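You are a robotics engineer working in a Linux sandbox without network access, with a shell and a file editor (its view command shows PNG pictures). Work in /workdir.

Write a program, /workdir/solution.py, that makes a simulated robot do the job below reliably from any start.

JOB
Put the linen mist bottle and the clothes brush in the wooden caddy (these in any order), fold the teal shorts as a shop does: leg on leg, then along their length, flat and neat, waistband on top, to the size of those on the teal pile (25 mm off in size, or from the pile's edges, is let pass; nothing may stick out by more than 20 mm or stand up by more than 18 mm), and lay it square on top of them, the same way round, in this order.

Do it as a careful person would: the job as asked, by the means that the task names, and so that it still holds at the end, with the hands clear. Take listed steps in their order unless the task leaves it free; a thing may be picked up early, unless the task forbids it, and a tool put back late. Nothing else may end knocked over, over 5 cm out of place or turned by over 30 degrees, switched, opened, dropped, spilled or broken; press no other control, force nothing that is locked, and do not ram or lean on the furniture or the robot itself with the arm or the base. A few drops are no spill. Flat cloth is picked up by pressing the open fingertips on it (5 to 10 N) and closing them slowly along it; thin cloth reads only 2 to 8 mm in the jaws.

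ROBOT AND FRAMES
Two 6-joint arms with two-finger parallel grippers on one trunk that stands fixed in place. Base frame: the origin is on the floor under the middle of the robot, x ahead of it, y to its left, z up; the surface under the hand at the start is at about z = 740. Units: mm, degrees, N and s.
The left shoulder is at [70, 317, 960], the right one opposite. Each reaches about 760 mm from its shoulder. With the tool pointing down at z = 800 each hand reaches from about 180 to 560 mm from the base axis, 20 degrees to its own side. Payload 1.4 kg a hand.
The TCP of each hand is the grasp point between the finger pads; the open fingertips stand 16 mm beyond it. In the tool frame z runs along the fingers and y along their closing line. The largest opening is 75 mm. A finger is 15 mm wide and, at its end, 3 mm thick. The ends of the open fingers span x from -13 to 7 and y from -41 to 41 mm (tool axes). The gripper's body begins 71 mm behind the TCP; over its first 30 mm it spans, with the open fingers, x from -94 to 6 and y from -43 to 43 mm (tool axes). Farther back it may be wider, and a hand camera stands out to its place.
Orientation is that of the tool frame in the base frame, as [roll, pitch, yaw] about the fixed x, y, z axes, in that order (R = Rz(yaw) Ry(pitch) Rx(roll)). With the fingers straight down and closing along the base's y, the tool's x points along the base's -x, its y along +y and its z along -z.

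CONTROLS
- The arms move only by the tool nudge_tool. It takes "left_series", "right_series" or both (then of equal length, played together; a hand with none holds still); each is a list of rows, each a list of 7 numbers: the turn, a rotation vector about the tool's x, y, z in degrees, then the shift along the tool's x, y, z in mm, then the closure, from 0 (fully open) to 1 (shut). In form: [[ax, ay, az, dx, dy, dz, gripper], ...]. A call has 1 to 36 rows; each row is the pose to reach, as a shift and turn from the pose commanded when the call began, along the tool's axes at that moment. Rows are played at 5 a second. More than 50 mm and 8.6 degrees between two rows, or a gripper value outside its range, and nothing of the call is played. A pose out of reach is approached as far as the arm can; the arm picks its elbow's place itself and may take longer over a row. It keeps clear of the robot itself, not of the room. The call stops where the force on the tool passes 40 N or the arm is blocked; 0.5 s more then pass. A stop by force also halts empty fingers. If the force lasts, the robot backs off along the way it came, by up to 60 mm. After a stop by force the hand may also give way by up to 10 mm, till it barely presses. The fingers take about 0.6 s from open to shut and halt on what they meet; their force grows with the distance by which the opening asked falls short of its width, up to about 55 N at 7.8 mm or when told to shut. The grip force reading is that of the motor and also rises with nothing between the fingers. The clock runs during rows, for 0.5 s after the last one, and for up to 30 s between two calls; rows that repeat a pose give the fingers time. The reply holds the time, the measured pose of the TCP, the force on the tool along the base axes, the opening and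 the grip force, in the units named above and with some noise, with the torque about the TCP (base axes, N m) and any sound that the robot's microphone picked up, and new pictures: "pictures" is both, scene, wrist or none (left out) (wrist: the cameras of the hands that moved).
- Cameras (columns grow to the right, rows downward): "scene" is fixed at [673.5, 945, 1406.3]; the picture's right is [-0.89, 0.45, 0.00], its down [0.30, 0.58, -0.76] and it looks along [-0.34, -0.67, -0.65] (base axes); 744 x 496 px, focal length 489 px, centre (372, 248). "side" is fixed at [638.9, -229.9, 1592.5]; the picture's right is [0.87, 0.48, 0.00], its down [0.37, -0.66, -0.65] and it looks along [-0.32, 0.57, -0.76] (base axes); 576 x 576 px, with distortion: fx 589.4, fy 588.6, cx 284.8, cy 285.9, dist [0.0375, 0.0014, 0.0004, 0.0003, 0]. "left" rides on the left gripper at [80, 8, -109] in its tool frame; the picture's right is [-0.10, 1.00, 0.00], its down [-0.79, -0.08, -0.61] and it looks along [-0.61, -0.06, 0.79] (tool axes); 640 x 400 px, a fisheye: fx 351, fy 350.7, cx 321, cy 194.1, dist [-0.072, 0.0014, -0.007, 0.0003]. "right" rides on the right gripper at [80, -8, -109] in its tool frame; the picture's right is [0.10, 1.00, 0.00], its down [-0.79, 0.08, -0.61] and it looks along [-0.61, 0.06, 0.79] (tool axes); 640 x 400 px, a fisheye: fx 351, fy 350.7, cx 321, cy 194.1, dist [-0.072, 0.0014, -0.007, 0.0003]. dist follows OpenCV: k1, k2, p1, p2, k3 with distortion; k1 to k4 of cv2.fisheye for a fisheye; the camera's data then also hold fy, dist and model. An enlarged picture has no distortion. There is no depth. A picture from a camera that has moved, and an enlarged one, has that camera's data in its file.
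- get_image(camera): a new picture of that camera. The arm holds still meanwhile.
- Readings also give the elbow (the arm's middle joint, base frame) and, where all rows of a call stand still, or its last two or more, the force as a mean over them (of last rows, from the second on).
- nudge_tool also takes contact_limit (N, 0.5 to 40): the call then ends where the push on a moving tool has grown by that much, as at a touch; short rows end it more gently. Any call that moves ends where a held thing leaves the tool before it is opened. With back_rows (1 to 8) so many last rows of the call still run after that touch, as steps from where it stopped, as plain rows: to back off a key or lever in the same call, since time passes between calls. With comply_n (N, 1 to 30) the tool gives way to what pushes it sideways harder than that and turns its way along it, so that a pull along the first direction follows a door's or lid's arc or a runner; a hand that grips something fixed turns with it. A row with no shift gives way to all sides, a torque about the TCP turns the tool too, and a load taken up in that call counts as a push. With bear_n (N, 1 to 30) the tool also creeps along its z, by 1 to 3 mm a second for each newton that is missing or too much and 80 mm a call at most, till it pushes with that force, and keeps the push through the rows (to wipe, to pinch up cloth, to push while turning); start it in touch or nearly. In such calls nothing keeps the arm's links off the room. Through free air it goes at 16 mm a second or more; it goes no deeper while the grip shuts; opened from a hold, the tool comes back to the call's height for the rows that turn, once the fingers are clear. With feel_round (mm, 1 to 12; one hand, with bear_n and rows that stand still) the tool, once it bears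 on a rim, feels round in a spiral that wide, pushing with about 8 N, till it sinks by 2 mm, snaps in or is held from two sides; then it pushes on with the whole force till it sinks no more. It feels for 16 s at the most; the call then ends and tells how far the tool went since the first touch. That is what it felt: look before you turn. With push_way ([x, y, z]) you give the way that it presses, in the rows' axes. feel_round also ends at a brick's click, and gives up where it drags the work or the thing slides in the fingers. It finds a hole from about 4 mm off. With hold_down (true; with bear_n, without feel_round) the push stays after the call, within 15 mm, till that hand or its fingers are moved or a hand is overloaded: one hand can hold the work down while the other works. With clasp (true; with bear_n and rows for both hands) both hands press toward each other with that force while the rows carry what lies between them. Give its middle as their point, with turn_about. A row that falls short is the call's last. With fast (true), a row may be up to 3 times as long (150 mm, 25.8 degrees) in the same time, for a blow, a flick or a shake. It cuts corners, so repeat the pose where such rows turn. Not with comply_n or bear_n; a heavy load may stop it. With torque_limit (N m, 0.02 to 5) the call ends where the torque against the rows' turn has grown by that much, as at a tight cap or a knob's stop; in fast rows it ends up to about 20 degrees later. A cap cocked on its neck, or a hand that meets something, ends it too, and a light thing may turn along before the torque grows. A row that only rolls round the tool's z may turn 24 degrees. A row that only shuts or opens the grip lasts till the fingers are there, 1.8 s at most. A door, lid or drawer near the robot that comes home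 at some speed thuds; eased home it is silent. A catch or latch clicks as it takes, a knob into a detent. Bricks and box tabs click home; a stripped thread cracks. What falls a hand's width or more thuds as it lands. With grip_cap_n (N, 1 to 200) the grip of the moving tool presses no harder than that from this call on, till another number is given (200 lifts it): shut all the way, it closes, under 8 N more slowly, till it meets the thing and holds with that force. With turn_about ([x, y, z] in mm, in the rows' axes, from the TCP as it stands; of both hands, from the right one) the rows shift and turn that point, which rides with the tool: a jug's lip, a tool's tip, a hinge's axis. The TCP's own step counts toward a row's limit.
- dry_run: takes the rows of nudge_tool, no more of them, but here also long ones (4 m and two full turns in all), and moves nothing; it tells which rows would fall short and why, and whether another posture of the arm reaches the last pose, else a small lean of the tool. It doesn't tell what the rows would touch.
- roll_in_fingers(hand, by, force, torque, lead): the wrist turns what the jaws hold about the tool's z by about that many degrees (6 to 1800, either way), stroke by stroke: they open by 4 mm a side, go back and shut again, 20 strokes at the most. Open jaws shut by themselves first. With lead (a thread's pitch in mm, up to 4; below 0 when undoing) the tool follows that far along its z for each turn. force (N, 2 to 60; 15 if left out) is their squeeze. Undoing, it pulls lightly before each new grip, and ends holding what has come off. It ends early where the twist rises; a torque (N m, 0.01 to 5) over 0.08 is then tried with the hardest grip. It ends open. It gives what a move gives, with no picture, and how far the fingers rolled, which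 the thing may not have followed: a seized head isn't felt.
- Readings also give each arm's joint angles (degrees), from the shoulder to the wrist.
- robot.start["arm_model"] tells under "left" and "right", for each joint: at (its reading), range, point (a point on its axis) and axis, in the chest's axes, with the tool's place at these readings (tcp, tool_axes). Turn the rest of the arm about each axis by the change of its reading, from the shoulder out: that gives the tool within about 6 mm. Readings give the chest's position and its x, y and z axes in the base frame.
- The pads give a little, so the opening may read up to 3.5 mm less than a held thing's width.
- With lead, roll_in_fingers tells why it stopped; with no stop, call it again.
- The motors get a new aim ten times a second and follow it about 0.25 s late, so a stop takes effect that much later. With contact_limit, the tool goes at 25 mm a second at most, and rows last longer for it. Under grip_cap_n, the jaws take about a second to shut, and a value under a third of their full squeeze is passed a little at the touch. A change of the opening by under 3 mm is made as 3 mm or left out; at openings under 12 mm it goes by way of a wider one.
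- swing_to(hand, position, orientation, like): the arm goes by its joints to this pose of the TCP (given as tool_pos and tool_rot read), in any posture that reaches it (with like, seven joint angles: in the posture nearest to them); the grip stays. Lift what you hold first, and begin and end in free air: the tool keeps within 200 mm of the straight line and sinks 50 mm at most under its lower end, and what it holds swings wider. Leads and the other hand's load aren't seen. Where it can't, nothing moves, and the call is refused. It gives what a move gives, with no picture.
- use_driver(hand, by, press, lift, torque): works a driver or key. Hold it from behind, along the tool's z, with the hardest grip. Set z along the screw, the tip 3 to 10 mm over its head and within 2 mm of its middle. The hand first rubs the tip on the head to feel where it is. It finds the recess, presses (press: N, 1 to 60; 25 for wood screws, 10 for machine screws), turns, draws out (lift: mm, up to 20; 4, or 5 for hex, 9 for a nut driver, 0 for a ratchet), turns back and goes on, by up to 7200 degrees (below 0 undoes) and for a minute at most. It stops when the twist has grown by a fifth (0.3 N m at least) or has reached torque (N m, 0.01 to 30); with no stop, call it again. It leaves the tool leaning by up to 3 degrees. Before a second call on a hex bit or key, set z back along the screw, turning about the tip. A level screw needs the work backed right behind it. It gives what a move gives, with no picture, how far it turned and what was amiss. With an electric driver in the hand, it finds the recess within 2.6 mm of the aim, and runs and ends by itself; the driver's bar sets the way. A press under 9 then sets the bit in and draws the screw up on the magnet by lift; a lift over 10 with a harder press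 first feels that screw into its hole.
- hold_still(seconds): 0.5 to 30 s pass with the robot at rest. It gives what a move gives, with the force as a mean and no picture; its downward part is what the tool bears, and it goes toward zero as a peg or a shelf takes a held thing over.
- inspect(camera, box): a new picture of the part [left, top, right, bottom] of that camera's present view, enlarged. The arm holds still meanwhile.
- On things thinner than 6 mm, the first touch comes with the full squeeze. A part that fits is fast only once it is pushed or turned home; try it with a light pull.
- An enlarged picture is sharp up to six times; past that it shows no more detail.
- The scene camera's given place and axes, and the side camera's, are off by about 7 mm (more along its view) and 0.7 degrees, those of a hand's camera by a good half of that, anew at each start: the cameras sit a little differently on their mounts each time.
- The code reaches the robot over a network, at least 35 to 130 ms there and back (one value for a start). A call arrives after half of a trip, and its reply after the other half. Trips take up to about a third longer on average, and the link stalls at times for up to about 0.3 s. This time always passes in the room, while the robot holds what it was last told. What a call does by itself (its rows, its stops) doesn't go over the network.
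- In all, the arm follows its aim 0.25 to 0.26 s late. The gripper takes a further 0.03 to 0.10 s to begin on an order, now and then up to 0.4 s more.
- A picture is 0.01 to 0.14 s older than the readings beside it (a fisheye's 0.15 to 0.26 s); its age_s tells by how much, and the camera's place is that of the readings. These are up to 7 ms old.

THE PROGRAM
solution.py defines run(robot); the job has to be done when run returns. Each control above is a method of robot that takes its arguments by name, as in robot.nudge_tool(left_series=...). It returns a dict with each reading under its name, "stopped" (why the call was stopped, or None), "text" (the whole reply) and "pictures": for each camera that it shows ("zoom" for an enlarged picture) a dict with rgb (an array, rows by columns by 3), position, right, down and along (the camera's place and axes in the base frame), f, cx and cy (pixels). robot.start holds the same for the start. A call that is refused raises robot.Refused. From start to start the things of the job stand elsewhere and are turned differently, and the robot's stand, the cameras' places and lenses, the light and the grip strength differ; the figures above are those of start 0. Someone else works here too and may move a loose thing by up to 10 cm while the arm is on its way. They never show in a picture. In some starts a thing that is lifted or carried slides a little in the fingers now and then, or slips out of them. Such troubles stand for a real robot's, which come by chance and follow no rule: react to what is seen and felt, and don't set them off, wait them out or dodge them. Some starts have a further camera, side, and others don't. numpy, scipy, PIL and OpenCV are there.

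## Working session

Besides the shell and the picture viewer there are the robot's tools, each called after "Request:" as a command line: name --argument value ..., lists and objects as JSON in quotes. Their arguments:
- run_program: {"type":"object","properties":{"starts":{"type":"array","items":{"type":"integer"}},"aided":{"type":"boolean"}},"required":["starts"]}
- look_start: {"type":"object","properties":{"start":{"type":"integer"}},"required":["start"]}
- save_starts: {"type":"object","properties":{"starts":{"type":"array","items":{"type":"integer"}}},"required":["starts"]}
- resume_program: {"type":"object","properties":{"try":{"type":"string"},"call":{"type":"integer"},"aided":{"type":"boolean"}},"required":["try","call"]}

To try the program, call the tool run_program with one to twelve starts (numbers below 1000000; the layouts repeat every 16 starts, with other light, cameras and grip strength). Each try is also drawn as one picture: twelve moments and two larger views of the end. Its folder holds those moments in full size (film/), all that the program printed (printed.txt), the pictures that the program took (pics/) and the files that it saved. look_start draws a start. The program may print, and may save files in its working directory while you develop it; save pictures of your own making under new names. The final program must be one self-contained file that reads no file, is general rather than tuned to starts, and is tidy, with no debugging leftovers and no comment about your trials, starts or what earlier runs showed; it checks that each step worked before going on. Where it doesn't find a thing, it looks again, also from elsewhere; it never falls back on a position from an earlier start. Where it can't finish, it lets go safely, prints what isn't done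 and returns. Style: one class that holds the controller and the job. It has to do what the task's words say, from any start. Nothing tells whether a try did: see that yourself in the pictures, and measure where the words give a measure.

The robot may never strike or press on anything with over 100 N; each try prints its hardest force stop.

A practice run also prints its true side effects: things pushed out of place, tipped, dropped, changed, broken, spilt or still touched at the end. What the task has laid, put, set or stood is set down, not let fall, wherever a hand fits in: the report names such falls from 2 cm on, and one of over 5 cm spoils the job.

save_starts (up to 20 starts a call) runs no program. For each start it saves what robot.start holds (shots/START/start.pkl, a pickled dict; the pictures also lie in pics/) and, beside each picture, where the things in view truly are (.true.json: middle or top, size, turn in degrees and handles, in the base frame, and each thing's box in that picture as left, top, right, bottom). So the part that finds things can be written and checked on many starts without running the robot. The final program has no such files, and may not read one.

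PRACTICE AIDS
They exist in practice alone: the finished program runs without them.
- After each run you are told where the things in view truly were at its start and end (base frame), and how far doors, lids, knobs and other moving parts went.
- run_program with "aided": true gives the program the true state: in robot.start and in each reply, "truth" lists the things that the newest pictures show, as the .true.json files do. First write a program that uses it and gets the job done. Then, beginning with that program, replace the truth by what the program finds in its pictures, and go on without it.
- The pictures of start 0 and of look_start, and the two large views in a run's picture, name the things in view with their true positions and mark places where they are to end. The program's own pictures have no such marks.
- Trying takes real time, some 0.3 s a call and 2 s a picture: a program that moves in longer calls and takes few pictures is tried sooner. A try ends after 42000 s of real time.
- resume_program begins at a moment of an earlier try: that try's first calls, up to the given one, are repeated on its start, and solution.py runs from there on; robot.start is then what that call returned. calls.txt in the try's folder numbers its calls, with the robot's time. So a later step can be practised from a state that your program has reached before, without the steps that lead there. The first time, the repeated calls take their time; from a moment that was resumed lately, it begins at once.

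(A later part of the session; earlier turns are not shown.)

```bash
cd /workdir && cat src/b_arm.py src/c_move.py src/d_see.py
```

```text
class Job:
    def __init__(self, robot):
        self.robot = robot
        self.reading = robot.start
        self.arms = {hand: self.read_model(robot.start, hand) for hand in HANDS}
        self.calibration = {hand: USUAL.copy() for hand in HANDS}
        self.goal = {hand: (*self.pose(hand), 0.0) for hand in HANDS}           # the true pose that is wanted
        self.ordered = {hand: (*self.read_pose(hand), 0.0) for hand in HANDS}   # the pose asked of the robot
        self.caddy = self.watched = None    # its middle and heading; those as the right hand sees them
        self.bottle = None                  # where it stands in the caddy

    # ---- the arms' geometry ----

    @staticmethod
    def read_model(start, hand):
        model = start["arm_model"][hand]
        chest, axes = np.array(start["chest position"]), np.array(start["chest axes"])
        spin = np.array(model["axis"])[JOINTS] @ axes
        return {"at": np.array(model["at"])[JOINTS], "range": np.array(model["range"])[JOINTS],
                "points": np.array(model["point"])[JOINTS] @ axes + chest,
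                "axes": spin / np.linalg.norm(spin, axis=1, keepdims=True),
                "tcp": np.array(model["tcp"]) @ axes + chest,
                "tool": Rotation.from_matrix((np.array(model["tool_axes"]) @ axes).T).as_matrix()}

    def forward(self, hand, joints):
        """Fingertips, tool axes, joint axes and joint points for these joint angles."""
        arm = self.arms[hand]
        frame, shift, axes, points = np.eye(3), np.zeros(3), [], []
        for axis, point, angle in zip(arm["axes"], arm["points"], joints - arm["at"]):
            axes.append(frame @ axis)
            points.append(frame @ point + shift)
            step = turn(axis * angle)
            shift = frame @ (point - step @ point) + shift
            frame = frame @ step
        tool = frame @ arm["tool"]
        return frame @ arm["tcp"] + shift + TIP * tool[:, 2], tool, np.array(axes), np.array(points)

    def solve(self, hand, tip, tool, elbow):
        """Joint angles that put the fingertips at tip, with the axes as near to tool as the
        joints allow and the elbow bent by at least that much; and by how far they miss."""
        arm = self.arms[hand]
        low, high = arm["range"][:, 0] + 7, arm["range"][:, 1] - 7
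        low[2] = elbow
        joints = np.array([azimuth(tip - arm["points"][0]) * arm["axes"][0, 2], 50, 70, 50, 90, 0])
        lever, aim = 120.0, np.array(tip, float)
        for count in range(60):
            now, axes, spins, points = self.forward(hand, joints)
            settled = count >= 12
            aim += 0.7 * settled * (tip - now)
            error = np.r_[aim - now, lever * cv2.Rodrigues(tool @ axes.T)[0].ravel()]
            slope = np.vstack([np.cross(spins, now - points).T, lever * spins.T])
            damping = (0.3 if settled else 0.05) * lever ** 2 * np.eye(6)
            free = np.ones(6, bool)
            for _ in range(3):
                part = slope * free
                step = np.degrees(np.linalg.solve(part.T @ part + damping, part.T @ error))
                free &= ~((joints <= low) & (step < 0) | (joints >= high) & (step > 0))
            if np.abs(step).max() < 0.02 and np.linalg.norm(tip - now) < 0.2:
                break
            joints = np.clip(joints + step * min(1, 25 / (np.abs(step).max() + 1e-9)), low, high)
        return joints, np.linalg.norm(tip - self.forward(hand, joints)[0])

    def posture(self, hand, tip, tool):
        """As solve; the arm is stretched out only where it has to be."""
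        joints, miss = self.solve(hand, tip, tool, 36)
        if miss > 1 or self.forward(hand, joints)[1][2, 2] > -0.45:
            joints, miss = self.solve(hand, tip, tool, 22)
        return joints, miss

    def corrected(self, hand, joints, tip, tool, calibration, sense=1):
        """The true pose for a pose as read; with sense -1 the other way round."""
        tip0, tool0, axes, points = self.forward(hand, joints)
        torque = np.zeros(6)
        for middle, mass, borne in (((points[1] + points[2]) / 2, 1.5, 2),
                                    ((points[2] + points[3]) / 2, 1.2, 3),
                                    ((points[4] + tip0) / 2, 1.3, 6)):
            torque[:borne] += (axes * np.cross(middle - points, -9.81e-3 * mass * UP)).sum(1)[:borne]
        slack = calibration[:6] + np.r_[0, calibration[6:9], calibration[8], 0] * torque
        tip1, tool1 = self.forward(hand, joints + sense * slack)[:2]
        return tip + tip1 - tip0 + sense * calibration[15:], tool1 @ tool0.T @ tool

    def read_joints(self, hand):
        return np.array(self.reading[hand + "_joint angles"])[JOINTS]

    def read_pose(self, hand):
        tool = Rotation.from_euler("xyz", self.reading[hand + "_tool_rot"], degrees=True).as_matrix()
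        return np.array(self.reading[hand + "_tool_pos"]) + TIP * tool[:, 2], tool

    def pose(self, hand):
        return self.corrected(hand, self.read_joints(hand), *self.read_pose(hand),
                              self.calibration[hand])


    # ---- moving ----

    def gap(self, hand):
        return self.reading[hand + "_finger_gap"]

    def joints_for(self, hand, tip, tool):
        """The joint readings at which the fingertips truly are at tip, with axes near to tool."""
        joints = self.posture(hand, tip, tool)[0]
        return self.posture(hand, *self.corrected(hand, joints, tip, tool, self.calibration[hand], -1))[0]

    def follow(self, stations, speed=200, **options):
        """Move on straight lines through stations, each {hand: (tip, tool, grip)}.
        Tells whether the hands got to the last one."""
        rows = [{hand: (*self.forward(hand, self.joints_for(hand, tip, tool))[:2], grip)
                 for hand, (tip, tool, grip) in station.items()}
                for station in between([self.goal, *stations], speed / 5)]
        rows = between([self.ordered, *rows], 145 if options.get("fast") else 47)
        for chunk in (rows[first:first + 36] for first in range(0, len(rows), 36)):
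            series = {hand + "_series": [self.row(hand, *row[hand]) for row in chunk] for hand in chunk[0]}
            self.reading = self.robot.nudge_tool(**series, **options)
            self.ordered.update(chunk[-1])
            short = max(np.linalg.norm(self.read_pose(hand)[0] - tip) for hand, (tip, _, _) in chunk[-1].items())
            if self.reading["stopped"] or short > 12 and any("out of reach" in key for key in self.reading):
                for hand, (_, _, grip) in chunk[-1].items():
                    self.ordered[hand] = (*self.read_pose(hand), grip)
                    self.goal[hand] = (*self.pose(hand), grip)
                return False
        self.goal.update(stations[-1])
        return True

    def row(self, hand, tip, tool, grip):
        """A pose as a row of nudge_tool."""
        last_tip, last_tool, _ = self.ordered[hand]
        shift = tip - last_tip - TIP * (tool - last_tool)[:, 2]
        return np.r_[turn_vector(last_tool.T @ tool), last_tool.T @ shift, np.clip(grip, 0, 1)].tolist()

    def passable(self, hand, tips, tool):
        """Tells whether an arm gets to these places without meeting the robot."""
        rows = [self.row(hand, *self.forward(hand, self.joints_for(hand, tip, tool))[:2], 0) for tip in tips]
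        return "would meet" not in self.robot.dry_run(**{hand + "_series": rows})["text"]

    def move(self, hand, tip=None, tool=None, grip=None, **options):
        """Move one hand; what is left out stays as it is."""
        station = (old if new is None else new for old, new in zip(self.goal[hand], (tip, tool, grip)))
        return self.follow([{hand: tuple(station)}], **options)

    def swing(self, hand, tip, tool):
        """Take a hand through free air by its joints, or else on a straight line."""
        tip, grip = np.array(tip, float), self.goal[hand][2]
        joints = self.joints_for(hand, tip, tool)
        read_tip, read_tool = self.forward(hand, joints)[:2]
        try:
            self.reading = self.robot.swing_to(
                hand=hand, position=(read_tip - TIP * read_tool[:, 2]).tolist(), like=np.insert(joints, 2, 0).tolist(),
                orientation=Rotation.from_matrix(read_tool).as_euler("xyz", degrees=True).tolist())
        except self.robot.Refused:
            return self.move(hand, tip, tool)
        if self.reading["stopped"]:
            self.goal[hand], self.ordered[hand] = (*self.pose(hand), grip), (*self.read_pose(hand), grip)
            return False
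        self.goal[hand], self.ordered[hand] = (tip, tool, grip), (read_tip, read_tool, grip)
        return True

    def rest(self, hand):
        tip, yaw, ahead = REST[hand]
        if np.linalg.norm(self.goal[hand][0] - tip) > 1:
            self.swing(hand, tip, pointing(yaw, ahead))

    def reckon(self, hand, shift):
        """Take note that the robot has shifted a hand's aim by itself."""
        for poses in (self.goal, self.ordered):
            poses[hand] = (poses[hand][0] + shift, *poses[hand][1:])

    def catch_up(self):
        """In free air the hands come to rest near their aims; this tells where those really are."""
        for hand in HANDS:
            off = self.read_pose(hand)[0] - self.ordered[hand][0]
            if np.linalg.norm(off) > 3.5:
                self.reckon(hand, off)

    def press(self, hand, force):
        """Bear straight down with the fingertips."""
        down = -self.ordered[hand][1].T @ UP
        done = self.follow([{hand: self.goal[hand]}] * 9, bear_n=force, push_way=down.tolist())
        if done:
            self.reckon(hand, UP * (self.read_pose(hand)[0][2] - self.ordered[hand][0][2] - 3))

    def pinch(self, hand, force=8):
        """Press the open fingertips on cloth and close them slowly along it."""
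        self.press(hand, force)
        tip, tool, _ = self.goal[hand]
        along = np.cross(tool[:, 1], UP)
        for _ in range(3):
            now = 1 - self.gap(hand) / OPENING
            grips = np.linspace(now, 0.84, int(max(0.84 - now, 0) * OPENING / 6) + 2)[1:]
            # Rows that only close wait for the fingers, so each of them also moves the hand a little.
            if now > 0.79 or self.follow([{hand: (tip + count % 2 * along, tool, grip)} for count, grip in enumerate(grips)]):
                break
        self.move(hand, grip=1)

    # ---- the hand cameras ----

    def view(self, hand):
        """A new picture of a hand's camera, taken at rest, with the readings that place it."""
        self.reading = self.robot.hold_still(seconds=0.6)
        view = dict(self.robot.get_image(camera=hand)["pictures"][hand])
        view.update(hand=hand, joints=self.read_joints(hand), read=self.read_pose(hand))
        return view

    def look(self, hand, tip, yaw, ahead):
        """A view from a lookout."""
        if np.linalg.norm(self.goal[hand][0] - tip) > 1:
            self.swing(hand, tip, pointing(yaw, ahead))
        return self.view(hand)

    def look_round(self, lookouts):
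        """Views from the lookouts of one hand after the other, while the other hand rests."""
        views = []
        for hand, places in lookouts.items():
            self.rest(RIGHT if hand == LEFT else LEFT)
            views += [self.look(hand, *place) for place in places]
        return views

    def camera(self, view, calibration=None):
        """The true place of a view's camera and its axes (right, down, along) as columns."""
        if calibration is None:
            calibration = self.calibration[view["hand"]]
        tip0, tool0 = view["read"]
        tip, tool = self.corrected(view["hand"], view["joints"], tip0, tool0, calibration)
        place = tip + tool @ (tool0.T @ (view["position"] - tip0) + calibration[12:15])
        axes = np.column_stack([view["right"], view["down"], view["along"]])
        return place, tool @ turn(calibration[9:12]) @ tool0.T @ axes

    @staticmethod
    def stretch(view, angle):
        """The fisheye's radius in the picture over the angle from its axis."""
        return np.polyval([*view["dist"][::-1], 1], angle ** 2)

    def rays(self, view, pixels):
        """Directions of pixels (column, row) in the camera's axes."""
        flat = (pixels + 0.5 - [view["cx"], view["cy"]]) / [view["f"], view["fy"]]
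        angle = radius = np.maximum(np.linalg.norm(flat, axis=1), 1e-9)
        for _ in range(8):
            angle = radius / self.stretch(view, angle)
        return np.column_stack([flat * (np.sin(angle) / radius)[:, None], np.cos(angle)])

    def project(self, view, points, calibration=None):
        """Pixels of points; those far outside the picture are put at (-1000, -1000)."""
        place, axes = self.camera(view, calibration)
        local = (points - place) @ axes
        radius = np.maximum(np.hypot(local[..., 0], local[..., 1]), 1e-9)
        angle = np.arctan2(radius, local[..., 2])
        flat = local[..., :2] * (angle * self.stretch(view, angle) / radius)[..., None]
        pixels = flat * [view["f"], view["fy"]] + [view["cx"] - 0.5, view["cy"] - 0.5]
        return np.where(angle[..., None] < 1.0, pixels, -1000).astype(np.float32)

    @staticmethod
    def onto(place, rays, z):
        """Where rays from a place meet the level z."""
        return place + rays * ((z - place[2]) / np.minimum(rays[:, 2], -1e-3))[:, None]

    def colours(self, view):
        """The smoothed picture, and masks of teal cloth, wood, the bottle's shoulder and what may hide them."""
        if "colours" not in view:
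            rgb = cv2.GaussianBlur(view["rgb"].astype(np.float32), (0, 0), 0.8)
            red, green, blue = np.moveaxis(rgb, -1, 0)
            teal = ndimage.binary_opening((np.minimum(green, 1.2 * blue) - red) / (green + red + 20) > 0.15)
            dark = ~teal & (rgb.max(-1) < 85)
            pixels = self.project(view, at_level(GRID[20:-20:8, 20:-20:8], TABLE))
            bare = cv2.remap((~teal & ~dark).astype(np.uint8), pixels, None, cv2.INTER_NEAREST) > 0
            table = np.median(cv2.remap(rgb, pixels, None, cv2.INTER_NEAREST)[bare], 0) if bare.any() else 200
            red, green, blue = np.moveaxis(np.log((rgb + 5) / (table + 5)), -1, 0)
            wood = ndimage.binary_opening((red - blue > 0.3) & (rgb[..., 0] > 50))
            purple = ndimage.binary_opening((blue - green > 0.18) & (red - green > 0.03) & (blue > red)
                                            & (rgb[..., 2] > 60))
            bottle = np.zeros(purple.shape, np.uint8)
            if purple.any():
                cv2.fillConvexPoly(bottle, cv2.convexHull(cv2.findNonZero(largest(purple).astype(np.uint8))), 1)
            white = ~teal & (blue - red > 0.1)
            hidden = ndimage.binary_dilation(ndimage.binary_opening(dark & ~wood & (bottle == 0), iterations=3),
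                                             iterations=3)
            view["colours"] = {"rgb": rgb, "teal": (teal, hidden | white | (bottle > 0)),
                               "wood": (wood, hidden | white | (bottle > 0)), "bottle": (bottle > 0, hidden)}
        return view["colours"]

    def outline(self, view):
        """Rays to points where teal cloth meets the bright table, and to points just beside
        them along that edge."""
        rgb, teal = self.colours(view)["rgb"], self.colours(view)["teal"][0]
        contours = cv2.findContours(teal.astype(np.uint8), cv2.RETR_LIST, cv2.CHAIN_APPROX_NONE)[0]
        pixels, tangents = [np.empty((0, 2))], [np.empty((0, 2))]
        for contour in (c[:, 0].astype(float) for c in contours if len(c) > 60):
            smooth = ndimage.gaussian_filter1d(contour, 3, axis=0, mode="wrap")
            along = np.roll(smooth, -1, 0) - np.roll(smooth, 1, 0)
            pixels.append(contour[::3])
            tangents.append((along / (np.linalg.norm(along, axis=1, keepdims=True) + 1e-9))[::3])
        pixels, tangents = np.vstack(pixels), np.vstack(tangents)
        normals = tangents[:, ::-1] * [-1, 1]
        steps = np.arange(-3, 4.1, 0.5)
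        across = pixels[:, None] + steps[:, None] * normals[:, None]
        red = ndimage.map_coordinates(rgb[..., 0], [across[..., 1], across[..., 0]], order=1, cval=np.nan)
        rise = red[:, -1] - red[:, 0]
        good = rise > 50
        share = np.clip((red[good] - red[good, :1]) / rise[good, None], 0, 1)
        pixels = pixels[good] + normals[good] * (steps[-1] + 0.25 - 0.5 * share.sum(1))[:, None]
        return self.rays(view, pixels), self.rays(view, pixels + tangents[good])

    def calibrate(self, views):
        """Correct both arms so that all their views show the flat cloth's edges in one place.
        Returns by how much the views still disagree."""
        edges = [self.outline(view) for view in views]
        checks = [self.hand_check([view for view in views if view["hand"] == hand]) for hand in HANDS]
        for reach in (90, 60, 45, 30, 20, 14, 10, 7, 5, 5, 5):
            traces = [self.trace(view, *edge) for view, edge in zip(views, edges)]
            owner = np.concatenate([np.full(len(t[0]), k) for k, t in enumerate(traces)])
            points, normals, slopes, noise = (np.concatenate(part) for part in zip(*traces))
            keys = np.column_stack([points, 1.5 * reach * normals])
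            rows, misses, weights = [], [], []
            for k in np.unique(owner):
                own = np.flatnonzero(owner == k)
                distance, nearest = cKDTree(keys[own]).query(keys, distance_upper_bound=reach + 2)
                a = np.flatnonzero(np.isfinite(distance) & (owner != k))
                b = own[nearest[a]]
                normal = (normals[a] + normals[b]) / 2
                miss = ((points[a] - points[b]) * normal).sum(1)
                rows.append(np.einsum("ni,nij->nj", normal, slopes[a] - slopes[b]))
                misses.append(miss)
                weights.append(1 / (noise[a] ** 2 + noise[b] ** 2) / (1 + (3 * miss / reach) ** 2))
            rows, misses = np.vstack(rows), np.concatenate(misses)
            weights = np.concatenate(weights) * 0.1 / reach
            normal, pull = rows.T @ (rows * weights[:, None]), rows.T @ (weights * misses)
            for k, (hand, check) in enumerate(zip(HANDS, checks)):
                own = slice(k * len(USUAL), (k + 1) * len(USUAL))
                miss, slope = slopes_of(check, self.calibration[hand])
                normal[own, own] += slope.T @ slope
                pull[own] += slope.T @ miss
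            for hand, step in zip(HANDS, np.split(np.linalg.solve(normal, pull), 2)):
                self.calibration[hand] = self.calibration[hand] - step
        return np.median(np.abs(misses))

    def hand_check(self, views):
        """A function that tells how far a calibration strays from what else is known: the usual
        values, small errors in the middle of the arm's reach, and the fingertips as seen."""
        view, hand = views[0], views[0]["hand"]
        middle = at_level(self.arms[hand]["points"][0] + [340, 0, 0], TABLE + 210)
        joints = self.posture(hand, middle, pointing())[0]

        def fingertips(calibration):
            tip, tool = self.corrected(hand, view["joints"], *view["read"], calibration)
            return self.project(view, tip + np.array([[7, -39.2, 0], [7, 39.2, 0]]) @ tool.T, calibration)

        brightest, seen = np.max([v["rgb"][..., 1] for v in views], 0), []
        for left, top in fingertips(USUAL).astype(int) - 35:
            window = brightest[top:top + 70, left:left + 70]
            rows, columns = np.nonzero(largest(window < 0.4 * np.percentile(window, 90)))
            seen.append([left + columns[rows < rows.min() + 3].mean(), top + rows.min() - 0.5])
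        trust = 0.5 * (np.abs(fingertips(USUAL) - seen).max() < 33)
        return lambda calibration: np.r_[
            (calibration - USUAL) / SPREAD, trust * (fingertips(calibration) - seen).ravel(),
            (self.corrected(hand, joints, middle, pointing(), calibration)[0] - middle) / 3]

    def trace(self, view, rays, beside):
        """An outline on the table: its points, their normals, how the points move with the
        calibration of both arms, and how unsure they are."""
        def cast(directions, calibration):
            place, axes = self.camera(view, calibration)
            return self.onto(place, directions @ axes.T, CLOTH)[:, :2]

        calibration = self.calibration[view["hand"]]
        down = -(rays @ self.camera(view)[1].T)[:, 2]
        rays, beside, down = rays[down > 0.5], beside[down > 0.5], down[down > 0.5]
        points, slope = slopes_of(lambda changed: cast(rays, changed), calibration)
        normals = (cast(beside, calibration) - points)[:, ::-1] * [-1, 1]
        slopes = np.concatenate([slope * (hand == view["hand"]) for hand in HANDS], -1)
        return points, normals / np.linalg.norm(normals, axis=1, keepdims=True), slopes, 0.7 / down ** 2
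```

```bash
cd /workdir && cat src/e_find.py src/f_things.py; cat dev/mk2.sh; cat dev/tail.py; cat dev/t21.py
```

```text
    # ---- finding things ----

    def evidence(self, views, kind, heights):
        """For each cell of the table: 1 where the views show this kind of thing at all these
        heights, -1 where they show something else, 0 where it is hidden."""
        balance, seen = np.zeros((2, *GRID.shape[:2]))
        for view in views:
            mask, hidden = self.colours(view)[kind]
            place = self.camera(view)[0]
            layers = np.dstack([mask, ~mask & ~hidden]).astype(np.float32)
            levels = np.array([cv2.remap(layers, self.project(view, at_level(GRID, z)), None, cv2.INTER_LINEAR)
                               for z in heights])
            hit, miss = levels[..., 0].min(0), levels[..., 1].max(0)
            weight = (1 + ((GRID - place[:2]) ** 2).sum(-1) / (place[2] - TABLE) ** 2) ** -3.0
            balance += weight * (hit - miss)
            seen += weight * (hit + miss)
        return (balance / np.maximum(seen, 0.002)).astype(np.float32)

    def teal_patches(self, views, heights):
        """The points of each connected patch of teal, the largest first."""
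        labels, count = ndimage.label(ndimage.binary_opening(self.evidence(views, "teal", heights) > 0.1))
        return sorted((at_level(GRID[labels == k + 1], 0) for k in range(count)), key=len, reverse=True)

    @staticmethod
    def find_shape(evidence, length, width=None, least=0.9):
        """Middle and heading of the block, or without a width of the disc, that fits the evidence
        best. A perfect fit scores 2; None if none reaches the least score."""
        half = int(0.4 * length) + 8
        cells = np.moveaxis(np.mgrid[-half:half + 1, -half:half + 1], 0, -1) * CELL
        found = None
        for heading in range(-90, 90, 3 if width else 180):
            along, across = np.abs(cells @ way(heading)[:2]), np.abs(cells @ way(heading + 90)[:2])
            beyond = np.maximum(along - length / 2, across - width / 2) if width else np.hypot(along, across) - length / 2
            inside = np.clip(-beyond / 6, 0, 1)
            ring = np.clip(1 - np.abs(beyond - 6) / 6, 0, 1)
            scores = cv2.filter2D(evidence, -1, inside / inside.sum() - ring / ring.sum(), borderType=cv2.BORDER_CONSTANT)
            if scores.max() > least:
                least, found = scores.max(), (at_level(GRID[np.unravel_index(scores.argmax(), scores.shape)], 0), heading)
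        return found

    def find_brush(self, views):
        """The brush where it lies outside the caddy; inside, its wood does not stand out."""
        evidence = self.evidence(views, "wood", (TABLE + BRUSH[2] - 10, TABLE + BRUSH[2] - 1))
        evidence[self.in_caddy(at_level(GRID, 0), 5)] = -1
        return self.find_shape(evidence, *BRUSH[:2], least=1.2)

    def find_caddy(self, views):
        return self.find_shape(self.evidence(views, "wood", (TABLE + 2, TABLE + CADDY[2])), *CADDY[:2])

    def find_bottle(self, views):
        return self.find_shape(self.evidence(views, "bottle", (TABLE + SHOULDER - 5, TABLE + SHOULDER + 9)), BOTTLE)

    def find_open_shorts(self, views):
        """The shorts as they lie open: heading from hem to waist, and on their centre line the
        places of the hem, the crotch and the waist's edge. Or None."""
        for points in self.teal_patches(views, (CLOTH,))[:1]:
            cells = np.round((points[:, :2] - GRID[0, 0]) / CELL).astype(np.int32)
            cloth, hull = np.zeros((2, *GRID.shape[:2]), np.uint8)
            cloth[tuple(cells.T)] = 1
            cv2.fillConvexPoly(hull, cv2.convexHull(cells[:, ::-1].copy()), 1)
            gaps = ndimage.binary_opening(hull > cloth, iterations=5)
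            if not gaps.any():
                return None
            gap = at_level(GRID[largest(gaps)], 0)
            heading = azimuth(points.mean(0) - gap.mean(0))
            for _ in range(3):
                along, across = (points - gap.mean(0)) @ way(heading), (points - gap.mean(0)) @ way(heading + 90)
                hems = [np.percentile(along[np.abs(across - side * 160) < 90], 0.5) for side in (1, -1)]
                heading -= np.degrees((hems[0] - hems[1]) / 320)
            line = along[np.abs(across) < 4]
            ends = np.mean(hems) - CELL, line.min(), line.max()
            if 80 < ends[1] - ends[0] < 0.7 * (ends[2] - ends[0]):
                return heading, *(gap.mean(0) + end * way(heading) for end in ends)
        return None

    def find_halved_shorts(self, views):
        """The shorts as they lie leg on leg: the corner where the fold meets the waist, the
        fold's heading towards it, and the cloth's points as (below the waist, right of the fold).
        None if no cloth has that shape."""
        for points in self.teal_patches(views, (CLOTH + 3,))[:1]:
            heading = 0
            for _ in range(4):
                along, across = points @ way(heading), points @ way(heading + 90)
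                left = [np.percentile(across[np.abs(along.max() - along - below) < 30], 99.5) for below in (70, 240)]
                heading += np.degrees((left[0] - left[1]) / 170)
            waist = np.percentile(along[across > left[0] - 150], 99.5)
            corner = waist * way(heading) + np.mean(left) * way(heading + 90)
            cloth = np.column_stack([waist - along, np.mean(left) - across])
            if cloth[:, 0].max() > 1.5 * FOLDED[0] and abs(np.ptp(cloth[:, 1]) - FOLDED[1]) < 45:
                return corner, heading, cloth
        return None

    def find_pile(self, views, shorts):
        """The pile beside the shorts: its corner where both folds meet and its heading from the
        fold to the waistband. Or None."""
        for points in self.teal_patches(views, (TABLE + 8, TABLE + 26))[:3]:
            middle, sides, heading = cv2.minAreaRect(points[:, :2].astype(np.float32))
            middle, (length, width), heading = at_level(middle, 0), sorted(sides), heading + 90 * (sides[0] < sides[1])
            if np.linalg.norm(middle - shorts) < 200 or np.abs(np.subtract((length, width), FOLDED)).max() > 45:
                continue
            heading += 90 * np.sign((middle - points.mean(0)) @ way(heading + 90))
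            for _ in range(3):
                along, across = points @ way(heading), points @ way(heading + 90)
                left = [np.percentile(across[np.abs(along - along.min() - length * share) < 30], 99)
                        for share in (0.25, 0.75)]
                heading += np.degrees((left[1] - left[0]) / (length / 2))
            near = np.percentile(along, 1) - 0.01 * length
            corner = near * way(heading) + (np.mean(left) + 0.01 * width) * way(heading + 90)
            return corner, (heading + 180) % 360 - 180
        return None

    def find_overhang(self, views, pile):
        """How far cloth reaches beyond the near, far, left and right edge of the pile. Or None."""
        corner, heading = pile
        for points in self.teal_patches(views, (TABLE + 26, TABLE + 40))[:1]:
            near, far = np.percentile((points - corner) @ way(heading), [0.2, 99.8])
            right, left = np.percentile((points - corner) @ way(heading + 90), [0.2, 99.8])
            return -near, far - FOLDED[0], left, -right - FOLDED[1]
        return None

    def cloth_moved(self, views, view, place):
        """Tells whether a new view shows the cloth round a place otherwise than the earlier ones."""
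        before, now = (self.evidence(some, "teal", (CLOTH,)) for some in (views, [view]))
        differs = (before * now < -0.5) & (np.linalg.norm(GRID - place[:2], axis=-1) < 220)
        return ndimage.binary_erosion(differs, iterations=4).any()


    # ---- the bottle and the brush ----

    def seek(self, find):
        """Look for a thing from one lookout after the other. Returns the views that show it."""
        views = []
        for lookout in OVER_THINGS:
            views.append(self.look(LEFT, *lookout))
            for some in (views[-1:], views):
                if find(some):
                    return some
        return []

    def seek_caddy(self):
        """Find the caddy, and measure it and what stands in it from close by."""
        for _ in range(3):
            roughly = self.find_caddy(self.seek(self.find_caddy))
            if roughly:
                yaw = self.bearing(roughly[0])
                view = self.look(LEFT, at_level(roughly[0] - 90 * way(yaw), TABLE + 185), yaw, 5)
                self.caddy = self.find_caddy([view])
                self.watched = self.find_caddy([self.look(RIGHT, *WATCH)])
                if self.caddy and np.linalg.norm(self.caddy[0] - roughly[0]) < 30:
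                    bottle = self.find_bottle([view])
                    self.bottle = bottle[0] if bottle and self.in_caddy(bottle[0]) else None
                    return
        raise RuntimeError("the caddy was not found")

    def caddy_moved(self):
        """Look at the caddy with the free hand, and take note if it has been moved."""
        seen = self.watched and self.find_caddy([self.look(RIGHT, *WATCH)])
        if not seen:
            return False
        shift, spin = seen[0] - self.watched[0], nearest_heading(seen[1] - self.watched[1], 0, 90)
        if np.linalg.norm(shift) < 14 and abs(spin) < 14:
            return False
        if self.bottle is not None:
            self.bottle = self.caddy[0] + shift + turn(spin * UP) @ (self.bottle - self.caddy[0])
        self.caddy, self.watched = (self.caddy[0] + shift, self.caddy[1] + spin), seen
        return True

    def in_caddy(self, points, margin=0):
        middle, heading = self.caddy
        return ((np.abs((points - middle) @ way(heading)) < CADDY[0] / 2 + margin)
                & (np.abs((points - middle) @ way(heading + 90)) < CADDY[1] / 2 + margin))

    def bearing(self, point):
        """The azimuth at which the left arm reaches for a point."""
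        return azimuth(point - self.arms[LEFT]["points"][0])

    def room(self):
        """Where in the caddy the next thing goes, and the heading of the hand that puts it there:
        the bottle in a far corner, the brush in the lane beside the bottle."""
        middle, heading = self.caddy
        yaw = nearest_heading(heading, self.bearing(middle) - 12, 90)
        ahead, left = way(yaw), way(yaw + 90)
        along, across = np.array(CADDY[:2])[::1 if round((yaw - heading) / 90) % 2 == 0 else -1] / 2 - CADDY_WALL
        if self.bottle is None:
            place = middle + (along - BOTTLE / 2 - 9) * ahead + (across - BOTTLE / 2 - 10) * left
            return place, self.bearing(place)
        aside = (self.bottle - middle) @ left
        lane = min((abs(aside) - BOTTLE / 2 - across) / 2, BRUSH[1] / 2 + 11 - across)
        return middle - (along - BRUSH[0] / 2) / 4 * ahead + np.copysign(1, aside) * lane * left, yaw

    def hold_for(self, thing, middle, heading):
        """Yaw and forward swing of a hand that gets to a thing and can also set it down level."""
        room = at_level(self.room()[0], middle[2])
        tool = self.forward(LEFT, self.joints_for(LEFT, room, pointing(self.bearing(room))))[1]
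        needed = np.clip(np.degrees(np.arccos(-tool[2, 2])) + 3, 20 if thing == "bottle" else 36, 45)
        yaws = (self.bearing(middle) - np.array([0, 30, 60]) if thing == "bottle"
                else [nearest_heading(heading, self.bearing(middle) - 20, 180)])
        for lean in np.arange(needed, -10, -10):
            for yaw in yaws:
                tool = pointing(yaw, lean)
                way_in = middle - 12 * way(self.bearing(middle)) + np.outer([-110, -64, -24, TIP], tool[:, 2])
                if self.passable(LEFT, way_in, tool):
                    return yaw, lean
        raise RuntimeError(f"the {thing} is out of reach")

    def pick_up(self, views, find, middle, tool, width):
        """Take hold of a thing if a last look from close by shows it still there. Tells whether it is held."""
        before = middle - 64 * tool[:, 2]
        self.swing(LEFT, at_level(before, TABLE + 190), tool)
        self.move(LEFT, before, grip=0)
        close = self.view(LEFT)
        again, both = find([close]), find([*views, close])
        if again and both and np.linalg.norm((again[0] - middle)[:2]) < 20:
            if self.move(LEFT, at_level(both[0], middle[2]) + TIP * tool[:, 2], speed=120):
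                self.move(LEFT, grip=1, grip_cap_n=30)
                if abs(self.gap(LEFT) - width) < 7:
                    return True
        self.let_go(0)
        return False

    def let_go(self, grip):
        """Open the left hand this far and draw it back and up."""
        self.move(LEFT, grip=grip, grip_cap_n=200)
        back = self.goal[LEFT][0] - 70 * self.goal[LEFT][1][:, 2]
        self.follow([{LEFT: (back, self.goal[LEFT][1], grip)},
                     {LEFT: (at_level(back, TABLE + 190), self.goal[LEFT][1], 0)}])

    def lower(self, tip):
        """Lower the left hand towards a place till it meets something. Returns how far above the
        place that is. A touch counts when it is felt twice, as the joints' friction can feign one."""
        above = np.inf
        for _ in range(6):
            done = self.move(LEFT, tip, speed=25, contact_limit=14)
            last, above = above, self.pose(LEFT)[0][2] - tip[2]
            if done or above < 12 or last - above < 3:
                break
        return above

    def set_down(self, height, lean, width):
        """Carry the held thing to its room in the caddy and set it down. Tells whether it was
        held all the way."""
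        def held():
            return self.gap(LEFT) > width - 10

        clear, inward = CADDY[2] + 14, 0
        for _ in range(5):
            self.move(LEFT, at_level(self.goal[LEFT][0], height + clear + TIP * self.goal[LEFT][1][2, 2]), speed=120)
            self.caddy_moved()
            place, yaw = self.room()
            tool = pointing(yaw, lean)
            tip = at_level(place + inward * way(azimuth(self.caddy[0] - place)), height) + TIP * tool[:, 2]
            path = [tip + clear * UP]
            if self.bottle is not None and np.linalg.norm(path[0] - self.goal[LEFT][0]) > 25:
                # The brush comes up its lane from behind, so as to keep clear of the bottle.
                path.insert(0, path[0] - 110 * way(yaw))
            if held() and (not self.follow([{LEFT: (point, tool, 1)} for point in path], speed=150) or self.caddy_moved()):
                continue
            if not held() or self.lower(tip) < 20:
                break
            inward += 8
        arrived = held()
        self.let_go(1 - (width + 10) / OPENING)
        return arrived

    def stow(self, thing, find, height, width):
        """Put a thing in the caddy; it is held at this height, where it has this width."""
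        put = False
        for _ in range(6):
            self.seek_caddy()
            if thing == "bottle" and self.bottle is not None:
                return
            views = self.seek(find)
            found = find(views)
            if not found:
                if put and thing == "brush":
                    return
                break
            middle = at_level(found[0], height)
            yaw, lean = self.hold_for(thing, middle, found[1])
            put = self.pick_up(views, find, middle, pointing(yaw, lean), width) and self.set_down(height, lean, width)
        raise RuntimeError(f"the {thing} is not in the caddy")
#!/bin/bash
cd /workdir; cat src/[a-h]_*.py "${@:-dev/tail.py}" > solution.py; python3 -m py_compile solution.py && wc -l solution.py


import types, sys, os, pickle, time, traceback, re
np.set_printoptions(suppress=True, linewidth=200)
P = {}
START = int(os.getcwd().split('start')[-1]) if 'start' in os.getcwd() else 0


class Dev(Job):
    def __init__(self, robot):
        super().__init__(types.SimpleNamespace(start=robot.start, Refused=robot.Refused))
        self.w0 = time.time(); self.views = []; self.trail = []; self.notes = []; self.truth = {}; self.calls = 0; self.stage = 'start'
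        self.seen(robot.start); self.calls = 0
        for name in ('get_image', 'nudge_tool', 'swing_to', 'hold_still', 'dry_run', 'inspect'):
            setattr(self.robot, name, self.wrap(name, getattr(robot, name, None)))

    def wrap(self, name, f):
        def call(**k):
            try: r = f(**k)
            except self.robot.Refused as e:
                print('  REFUSED', self.calls, self.stage, name, str(e)[:200]); raise
            self.seen(r); return r
        return call

    def seen(self, reply):
        self.calls += 1
        things = reply.get('truth') or []
        if reply.get('pictures'):
            for name in {t['name'] for t in things}:
                new = [t for t in things if t['name'] == name]; old = self.truth.get(name); self.truth[name] = new
                c = lambda t: np.array(t.get('centre', t.get('top')))
                if old and name != 'teal shorts' and len(old) == len(new) and np.linalg.norm(c(old[0]) - c(new[0])) > 8: print('  MOVED', self.calls, name, c(old[0]), c(new[0]), new[0].get('yaw'), new[0].get('tilt'))
        if reply.get('stopped'): print('  STOP', self.calls, self.stage, reply['stopped'][:60])
        for k in reply:
            if 'out of reach' in k: print('  SHORT', self.calls, self.stage, k[:5], reply[k][:150])
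        if 'left_tool_pos' in reply: self.trail.append((self.calls, {k: v for k, v in reply.items() if k not in ('pictures', 'truth', 'text', 'arm_model')}))

    def view(self, hand):
        v = super().view(hand)
        self.views.append(dict(v, rgb=cv2.imencode('.png', v['rgb'])[1], stage=self.stage, call=self.calls))
        return v

    def note(self, tag, *hands):
        self.stage = tag
        for h in hands: self.view(h)
        r = self.reading
        self.notes.append(dict(tag=tag, call=self.calls, truth=dict(self.truth), pose={h: self.pose(h) for h in HANDS}, goal=dict(self.goal), ordered=dict(self.ordered), gap={h: self.gap(h) for h in HANDS}, views=len(self.views)))
        print(tag, self.calls, 't', round(r['t']), 'w', round(time.time() - self.w0), *[f"{h[0]}{self.pose(h)[0].round().astype(int)} {self.gap(h)}/{r[h + '_gripper_force']:.0f} e{turn_vector(self.goal[h][1].T @ self.pose(h)[1]).round().astype(int)}" for h in HANDS])

    def peek(self):
        self.robot.get_image(camera='scene'); self.tell()

    def tell(self):
        t = self.truth['teal shorts'][0]; print('TRUE', np.round(t['own_corners']).astype(int).tolist(), t['neck'], t['top_z'])

    def tellp(self, tag=''):
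        t = self.truth['teal shorts'][0]; ps = self.truth['folded teal shorts']; p = max(ps, key=lambda p: p.get('centre', p.get('top'))[2])
        h = (p['yaw'] + 90 + 90) % 180 - 90; c = at_level(p.get('centre', p.get('top')), 0) - 139 * way(h) + 158.5 * way(h + 90)
        f = lambda q: [round((q - c) @ way(h)), round((q - c) @ way(h + 90)), round(q[2])]
        print('UV', tag, 'hem', *[f(np.array(q)) for q in t['own_corners'][:2]], 'waist', *[f(np.array(q)) for q in t['own_corners'][2:]], 'neck', f(np.array(t['neck'])), 'top', t['top_z'], *(['C'] + [f(np.array(q)) for q in t['corners']] if tag == 'end' else []), 'pile', c[:2].round(), round(h, 1))

    def carry(self, stations, **k):
        super().carry(stations, **k)
        tag = self.tags.pop(0) if self.tags else None
        if tag in ('laid2', 'swung', 'turned'): self.robot.get_image(camera='right')
        if tag: self.note(tag)
        if tag in ('laid2', 'swung', 'turned') and self.truth: self.tellp(tag)

    def take_cloth(self, hand, *a):
        try: super().take_cloth(hand, *a)
        finally: self.note('pleat' if a[1] < 0.1 else 'pinch')

    def pinch(self, hand, force):
        super().pinch(hand, force); print('   pinched', hand, force, self.gap(hand), self.reading[hand + '_gripper_force'])

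    def fold_leg_on_leg(self):
        self.note('stowed'); self.tags = [None, 'both', None, 'hang', 'laid']; super().fold_leg_on_leg()

    def cloth_moved(self, *a):
        r = super().cloth_moved(*a); self.note('last'); print('   cloth moved', r); return r

    def search(self, name, *a):
        r = super().search(name, *a); self.note(name.split()[-1])
        print('   found', name, np.round(np.hstack(r[0][:2] if len(r[0]) == 3 else r[0]), 1))
        if name.endswith('leg') and self.truth: self.tell()
        return r

    def plan_stroke(self, end, heading):
        r = super().plan_stroke(end, heading); span = self.span
        print('plan', end.round(), round(heading, 1), round(r[2] - heading), round(np.linalg.norm(r[0] - r[1])), r[3], 'span', round(span)); return r

    def lay_on_pile(self, *a):
        self.tags = ['hang2', 'laid2', 'swung', 'turned']; super().lay_on_pile(*a)

    def flatten(self, pile):
        self.tops = []
        if self.truth: self.robot.get_image(camera='right'); self.note('released'); self.tellp('released')
        super().flatten(pile); print('TOPS', *self.tops); self.tops = None

    def press(self, hand, force):
        if self.tops is not None and self.truth and P.get('tops'):
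            self.robot.get_image(camera='right'); self.tops.append(f"{self.truth['teal shorts'][0]['top_z'] - 800:.0f}")
        super().press(hand, force)

    def find_overhang(self, *a):
        self.note('end')
        if self.truth: self.tellp('end')
        return super().find_overhang(*a)

    def pick_up(self, views, find, middle, *a):
        r = super().pick_up(views, find, middle, *a); self.note('picked'); print('   pick', find.__name__, middle.round(), r); return r

    def set_down(self, *a):
        r = super().set_down(*a); self.note('set'); print('   set', r, self.caddy, self.bottle); return r

    def lower(self, tip):
        r = super().lower(tip); print('   lower', round(r, 1), self.gap(LEFT)); return r

    tags, tops = [], None

    def save(self):
        pickle.dump(dict(views=self.views, trail=self.trail, notes=self.notes, cal=self.calibration, P=P, start={k: v for k, v in self.robot.start.items() if k != 'pictures'}), open('log.pkl', 'wb'))


RESUME = {}; VAR = {}


def run(robot):
    out, sys.stdout = sys.stdout, open('log.txt', 'w', buffering=1)
    if START in RESUME:
        d = pickle.load(open(f'/workdir/runs/{RESUME[START][0]}_start{START}/log.pkl', 'rb')); n = [n for n in d['notes'] if n['tag'] == RESUME[START][1]][-1]
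        class Proxy:
            start = d['start']
            def __getattr__(s, k): return getattr(robot, k)
        job = Dev(Proxy()); job.calibration = d['cal']; job.goal = dict(n['goal']); job.ordered = dict(n['ordered']); job.truth = dict(n['truth'])
        job.old = [dict(v, rgb=cv2.imdecode(v['rgb'], 1)) for v in d['views'][:n['views']]]; job.N = {n['tag']: n for n in d['notes']}
        job.reading = job.robot.hold_still(seconds=0.5)
    else:
        job = Dev(robot)
    globals().update(VAR.get(START, {}))
    try:
        job.work()
    except Exception:
        traceback.print_exc(file=sys.stdout); print('CRASH', file=out)
    job.save(); sys.stdout = out
import sys,re,glob,ast,numpy as np
run=sys.argv[1]
for s in sorted(int(p.split('start')[1]) for p in glob.glob(f'/workdir/runs/{run}_start*')):
    L=open(f'/workdir/runs/{run}_start{s}/log.txt').read().split('\n'); out=[str(s)]
    T=[np.array(ast.literal_eval(l[5:l.index(']]')+2])) for l in L if l.startswith('TRUE')]
    if T: c=T[-1]; out.append(f"F1 hem{c[0,:2]-c[1,:2]} w{c[3,1]-c[2,1]}")
    out+=[re.search(r'(?:l|r)\[[^]]*\] (\S+) e[^]]*\] r\[[^]]*\] (\S+)',l).group(2 if k else 1) for k,l in enumerate(x for x in L if x.startswith('pleat'))]
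    out+=[l[l.index(']')+1:].replace('span ','').replace('width ','') for l in L if l.startswith('plan')]
    out+=['tops',*[re.search(r'top (\d+)',l).group(1) for l in L if re.match('UV (rel|nosed|end)',l)]]
    print(*out)
    for l in L:
        if l.startswith('UV end'): print('    ',re.sub(r' top \S+| pile.*|,','',l[7:]))
        if l.startswith('TOPS'): print('    ',l)
        if re.search('SHORT|Error|REFUSED|Stopped|False$|set False',l) and 'cloth moved' not in l or ('STOP' in l and 'held thing' not in l): print('    ',l[:150])
```

```bash
cd /workdir && python3 dev/t21.py 060 && python3 dev/t21.py 058 && cat dev/var.py dev/x5.py
```

```text
80 F1 hem[-7  6] w0 4.6/55 8.0/25  -8.5 60 290 55 233 tops 816 803
     TOPS
     hem [195 -326 769] [173 -321 773] waist [288 -207 792] [288 -203 771] neck [279 -16 777] C [16 -30 789] [-2 -280 777] [195 -326 769] [279 -16 777]
81 F1 hem[-3  6] w12 9.3/58 7.2/26  11.0 30 290 55 229 tops 809 802
     TOPS
     hem [171 -319 772] [157 -324 766] waist [253 -215 784] [272 -191 779] neck [261 -22 786] C [263 -15 778] [13 -9 784] [-21 -261 769] [171 -319 772]
83 F1 hem[-6  0] w0 8.4/43 6.8/34  7.9 36 290 20 226 tops 806 795
     TOPS
     hem [175 -315 772] [158 -304 773] waist [282 -194 791] [283 -187 776] neck [278 1 777] C [278 1 777] [26 -4 792] [2 -267 770] [175 -315 772]
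84 F1 hem[-8  7] w1 8.1/49 7.7/28  15.1 30 290 55 224 tops 802 795
       SHORT 130 turned left  row 1 (row 1: the arm is stretched; short by 0.0 mm and 4.0 degrees)
     TOPS
     hem [193 -316 772] [173 -316 773] waist [281 -201 791] [284 -195 776] neck [279 -7 777] C [279 -7 777] [17 -6 782] [0 -269 782] [193 -316 772]
85 F1 hem[-4  1] w4 7.8/47 6.7/32  -8.3 42 290 55 224 tops 805 796
       SHORT 122 pleat right row 12 (row 12: the arm is stretched; short by 9.0 mm and 1.0 degrees)
       SHORT 124 hang2 left  row 10 (row 10: the arm is stretched; short by 9.0 mm and 1.0 degrees)
     TOPS
     hem [190 -318 770] [174 -316 773] waist [287 -180 796] [287 -177 777] neck [274 13 774] C [19 -7 789] [1 -266 777] [190 -318 770] [274 13 774]
86 F1 hem[-2  8] w13 8.4/39 7.0/33  3.2 36 290 55 232 tops 809 801
     TOPS
     hem [189 -309 774] [168 -317 773] waist [269 -211 784] [271 -187 778] neck [270 -16 786] C [270 -16 786] [14 -12 788] [-12 -272 775] [189 -309 774]
87 F1 hem[-8  8] w3 8.7/43 6.7/28  -10.5 33 290 55 229 tops 809 800
     TOPS
     hem [173 -320 774] [152 -320 770] waist [270 -195 795] [276 -188 779] neck [274 -1 780] C [19 -1 787] [-14 -253 772] [173 -320 774] [274 -1 780]
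92 F1 hem[-9  7] w0 8.1/43 7.5/25  7.8 30 290 55 224 tops 805 799
       SHORT 130 turned left  row 1 (row 1: the arm can't take that pose from this posture; short by 0.0 mm and 5.0 degrees)
     TOPS
     hem [172 -322 776] [159 -313 773] waist [271 -198 790] [275 -192 777] neck [270 -3 779] C [270 -3 779] [15 -5 790] [-14 -263 771] [172 -322 776]
94 F1 hem[-7  9] w4 8.5/60 6.5/32  -16.8 63 260 55 227 tops 809 799
     TOPS
     hem [179 -302 774] [168 -298 773] waist [267 -184 796] [270 -179 778] neck [263 8 778] C [5 -6 796] [-7 -264 781] [179 -302 774] [263 8 778]
48 F1 hem[3 0] w23 8.2/42 7.1/32  -8.6 51 280 55 233 tops 810 804
     TOPS 10 10 10 10 11 11 3 1 2 3 3 3 3 3 3 3 3 3 4 4 4 4 4 4
     hem [204 -303 775] [199 -295 773] waist [275 -219 782] [284 -184 774] neck [289 -28 784] C [19 -12 795] [6 -281 779] [204 -303 775] [290 -18 781]
49 F1 hem[-7  3] w2 7.9/45 6.9/31  11.1 30 290 55 227 tops 806 800
        set False (array([526., 524.,   0.]), 36) None
        set False (array([526., 522.,   0.]), 36) [540. 568.   0.]
     TOPS 6 5 3 2 2 3 3 3 3 3 3 4 4 4 4 4 3 1 0 0 0 0 0 0
     hem [200 -304 771] [182 -306 773] waist [270 -211 795] [277 -212 776] neck [284 -24 776] C [284 -24 776] [11 -12 789] [1 -273 784] [200 -304 771]
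50 F1 hem[-5  4] w0 7.4/30 6.7/26  5.9 30 290 55 229 tops 808 794
     TOPS 8 8 8 7 6 3 -1 -2 -2 -2 -2 -2 -2 -2 -2 -2 -2 -3 -4 -4 -4 -4 -5 -6
     hem [201 -317 777] [178 -318 773] waist [272 -206 789] [278 -204 776] neck [281 -12 778] C [281 -12 778] [20 -6 779] [-6 -269 775] [201 -317 777]
51 F1 hem[-1  5] w10 8.1/58 5.9/43  8.0 36 290 20 229 tops 806 801
        pick find_brush [284. 558. 761.] False
     TOPS 6 5 6 7 7 7 7 7 7 7 7 7 7 6 7 6 5 5 2 2 2 2 2 2
     hem [192 -298 774] [176 -302 773] waist [259 -223 801] [263 -213 776] neck [284 -36 780] C [284 -36 780] [15 -6 785] [-11 -264 782] [192 -298 774]
54 F1 hem[-2  7] w15 6.8/31 6.6/33  3.5 36 290 55 228 tops 809 799
       SHORT 207 lifted right row 15 (row 15: the arm is stretched; short by 11.0 mm and 1.0 degrees)
     TOPS 9 8 8 7 6 4 -1 -1 -1 -1 -1 -2 -2 -2 -2 -2 -2 -2 -2 -1 -1 -1 -1 -1
     hem [227 -295 773] [207 -293 774] waist [283 -217 777] [290 -193 766] neck [287 -20 790] C [288 -19 780] [22 -10 795] [14 -276 779] [227 -295 773]
56 F1 hem[-3 10] w15 7.7/23 5.1/56  7.1 30 290 55 234 tops 807 797
     TOPS 7 5 -2 0 0 0 0 0 0 0 0 -1 -3 -3 -3 -3 -3 -3 -3 -3 -3 -3 -3 -3
     hem [206 -314 767] [189 -320 772] waist [280 -214 787] [296 -195 767] neck [287 -20 788] C [289 -19 779] [27 -5 782] [2 -267 772] [206 -314 767]
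57 F1 hem[-7  4] w4 8.7/52 6.2/33  12.4 30 290 55 230 tops 804 796
     TOPS 4 4 4 3 2 2 -1 -3 -3 -3 -3 -3 -3 -3 -3 -3 -3 -2 -2 -2 -3 -4 -4 -4
     hem [221 -310 764] [203 -304 772] waist [266 -214 792] [275 -204 777] neck [279 -21 779] C [279 -21 779] [23 -7 791] [0 -270 774] [221 -310 764]
58 F1 hem[-1  0] w7 7.7/30 6.2/57  -3.9 30 290 55 226 tops 804 798
     TOPS 4 2 0 -1 0 1 1 1 1 1 1 -1 -2 -2 -2 -2 -2 -2 -2 -2 -2 -2 -2 -2
     hem [177 -307 774] [173 -304 773] waist [273 -207 791] [286 -197 775] neck [282 -13 783] C [19 -2 786] [-7 -263 776] [177 -307 774] [282 -13 783]
59 F1 hem[-10   8] w-1 8.7/56 6.8/33  -0.6 30 290 55 228 tops 806 797
     TOPS 6 6 6 6 5 4 -2 -2 -2 -2 -2 -2 -2 -2 -2 -2 -2 -2 -2 -2 -2 -3 -3 -3
     hem [211 -309 770] [192 -311 773] waist [267 -209 789] [270 -208 777] neck [271 -16 777] C [16 -11 783] [0 -273 778] [211 -309 770] [271 -16 777]
61 F1 hem[-5  5] w5 7.5/45 6.3/29  5.6 33 290 55 227 tops 804 798
     TOPS 4 1 -2 -1 0 0 0 0 0 0 0 -1 -2 -2 -2 -2 -2 -2 -2 -2 -2 -2 -2 -2
     hem [205 -297 768] [181 -312 773] waist [272 -217 791] [274 -215 776] neck [280 -23 776] C [280 -23 776] [11 -15 784] [-5 -269 771] [205 -297 768]
62 F1 hem[-9  3] w-3 9.0/42 6.4/34  -16.7 54 230 0 226 tops 815 802
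     TOPS 15 15 14 13 12 10 3 3 3 3 3 2 2 3 3 3 3 3 3 2 2 2 2 2
     hem [194 -285 774] [171 -274 774] waist [264 -193 790] [259 -191 775] neck [265 -1 775] C [-6 -9 782] [-8 -253 785] [194 -285 774] [265 -1 775]
63 F1 hem[-2  1] w7 8.3/40 7.0/30  -3.0 30 290 55 227 tops 804 797
       STOP 64 picked stopped in row 6 (left hand): the force on the tool changed 
     TOPS 4 4 3 1 1 -1 -2 -2 -2 -1 -1 -1 -1 -1 -1 -1 -2 -2 -3 -3 -3 -3 -3 -3
     hem [194 -305 777] [183 -301 774] waist [268 -204 790] [273 -201 778] neck [274 -10 778] C [7 -1 787] [-9 -262 770] [194 -305 777] [274 -10 778]

P['tops'] = 1

Dev.fill_caddy = Dev.survey
```

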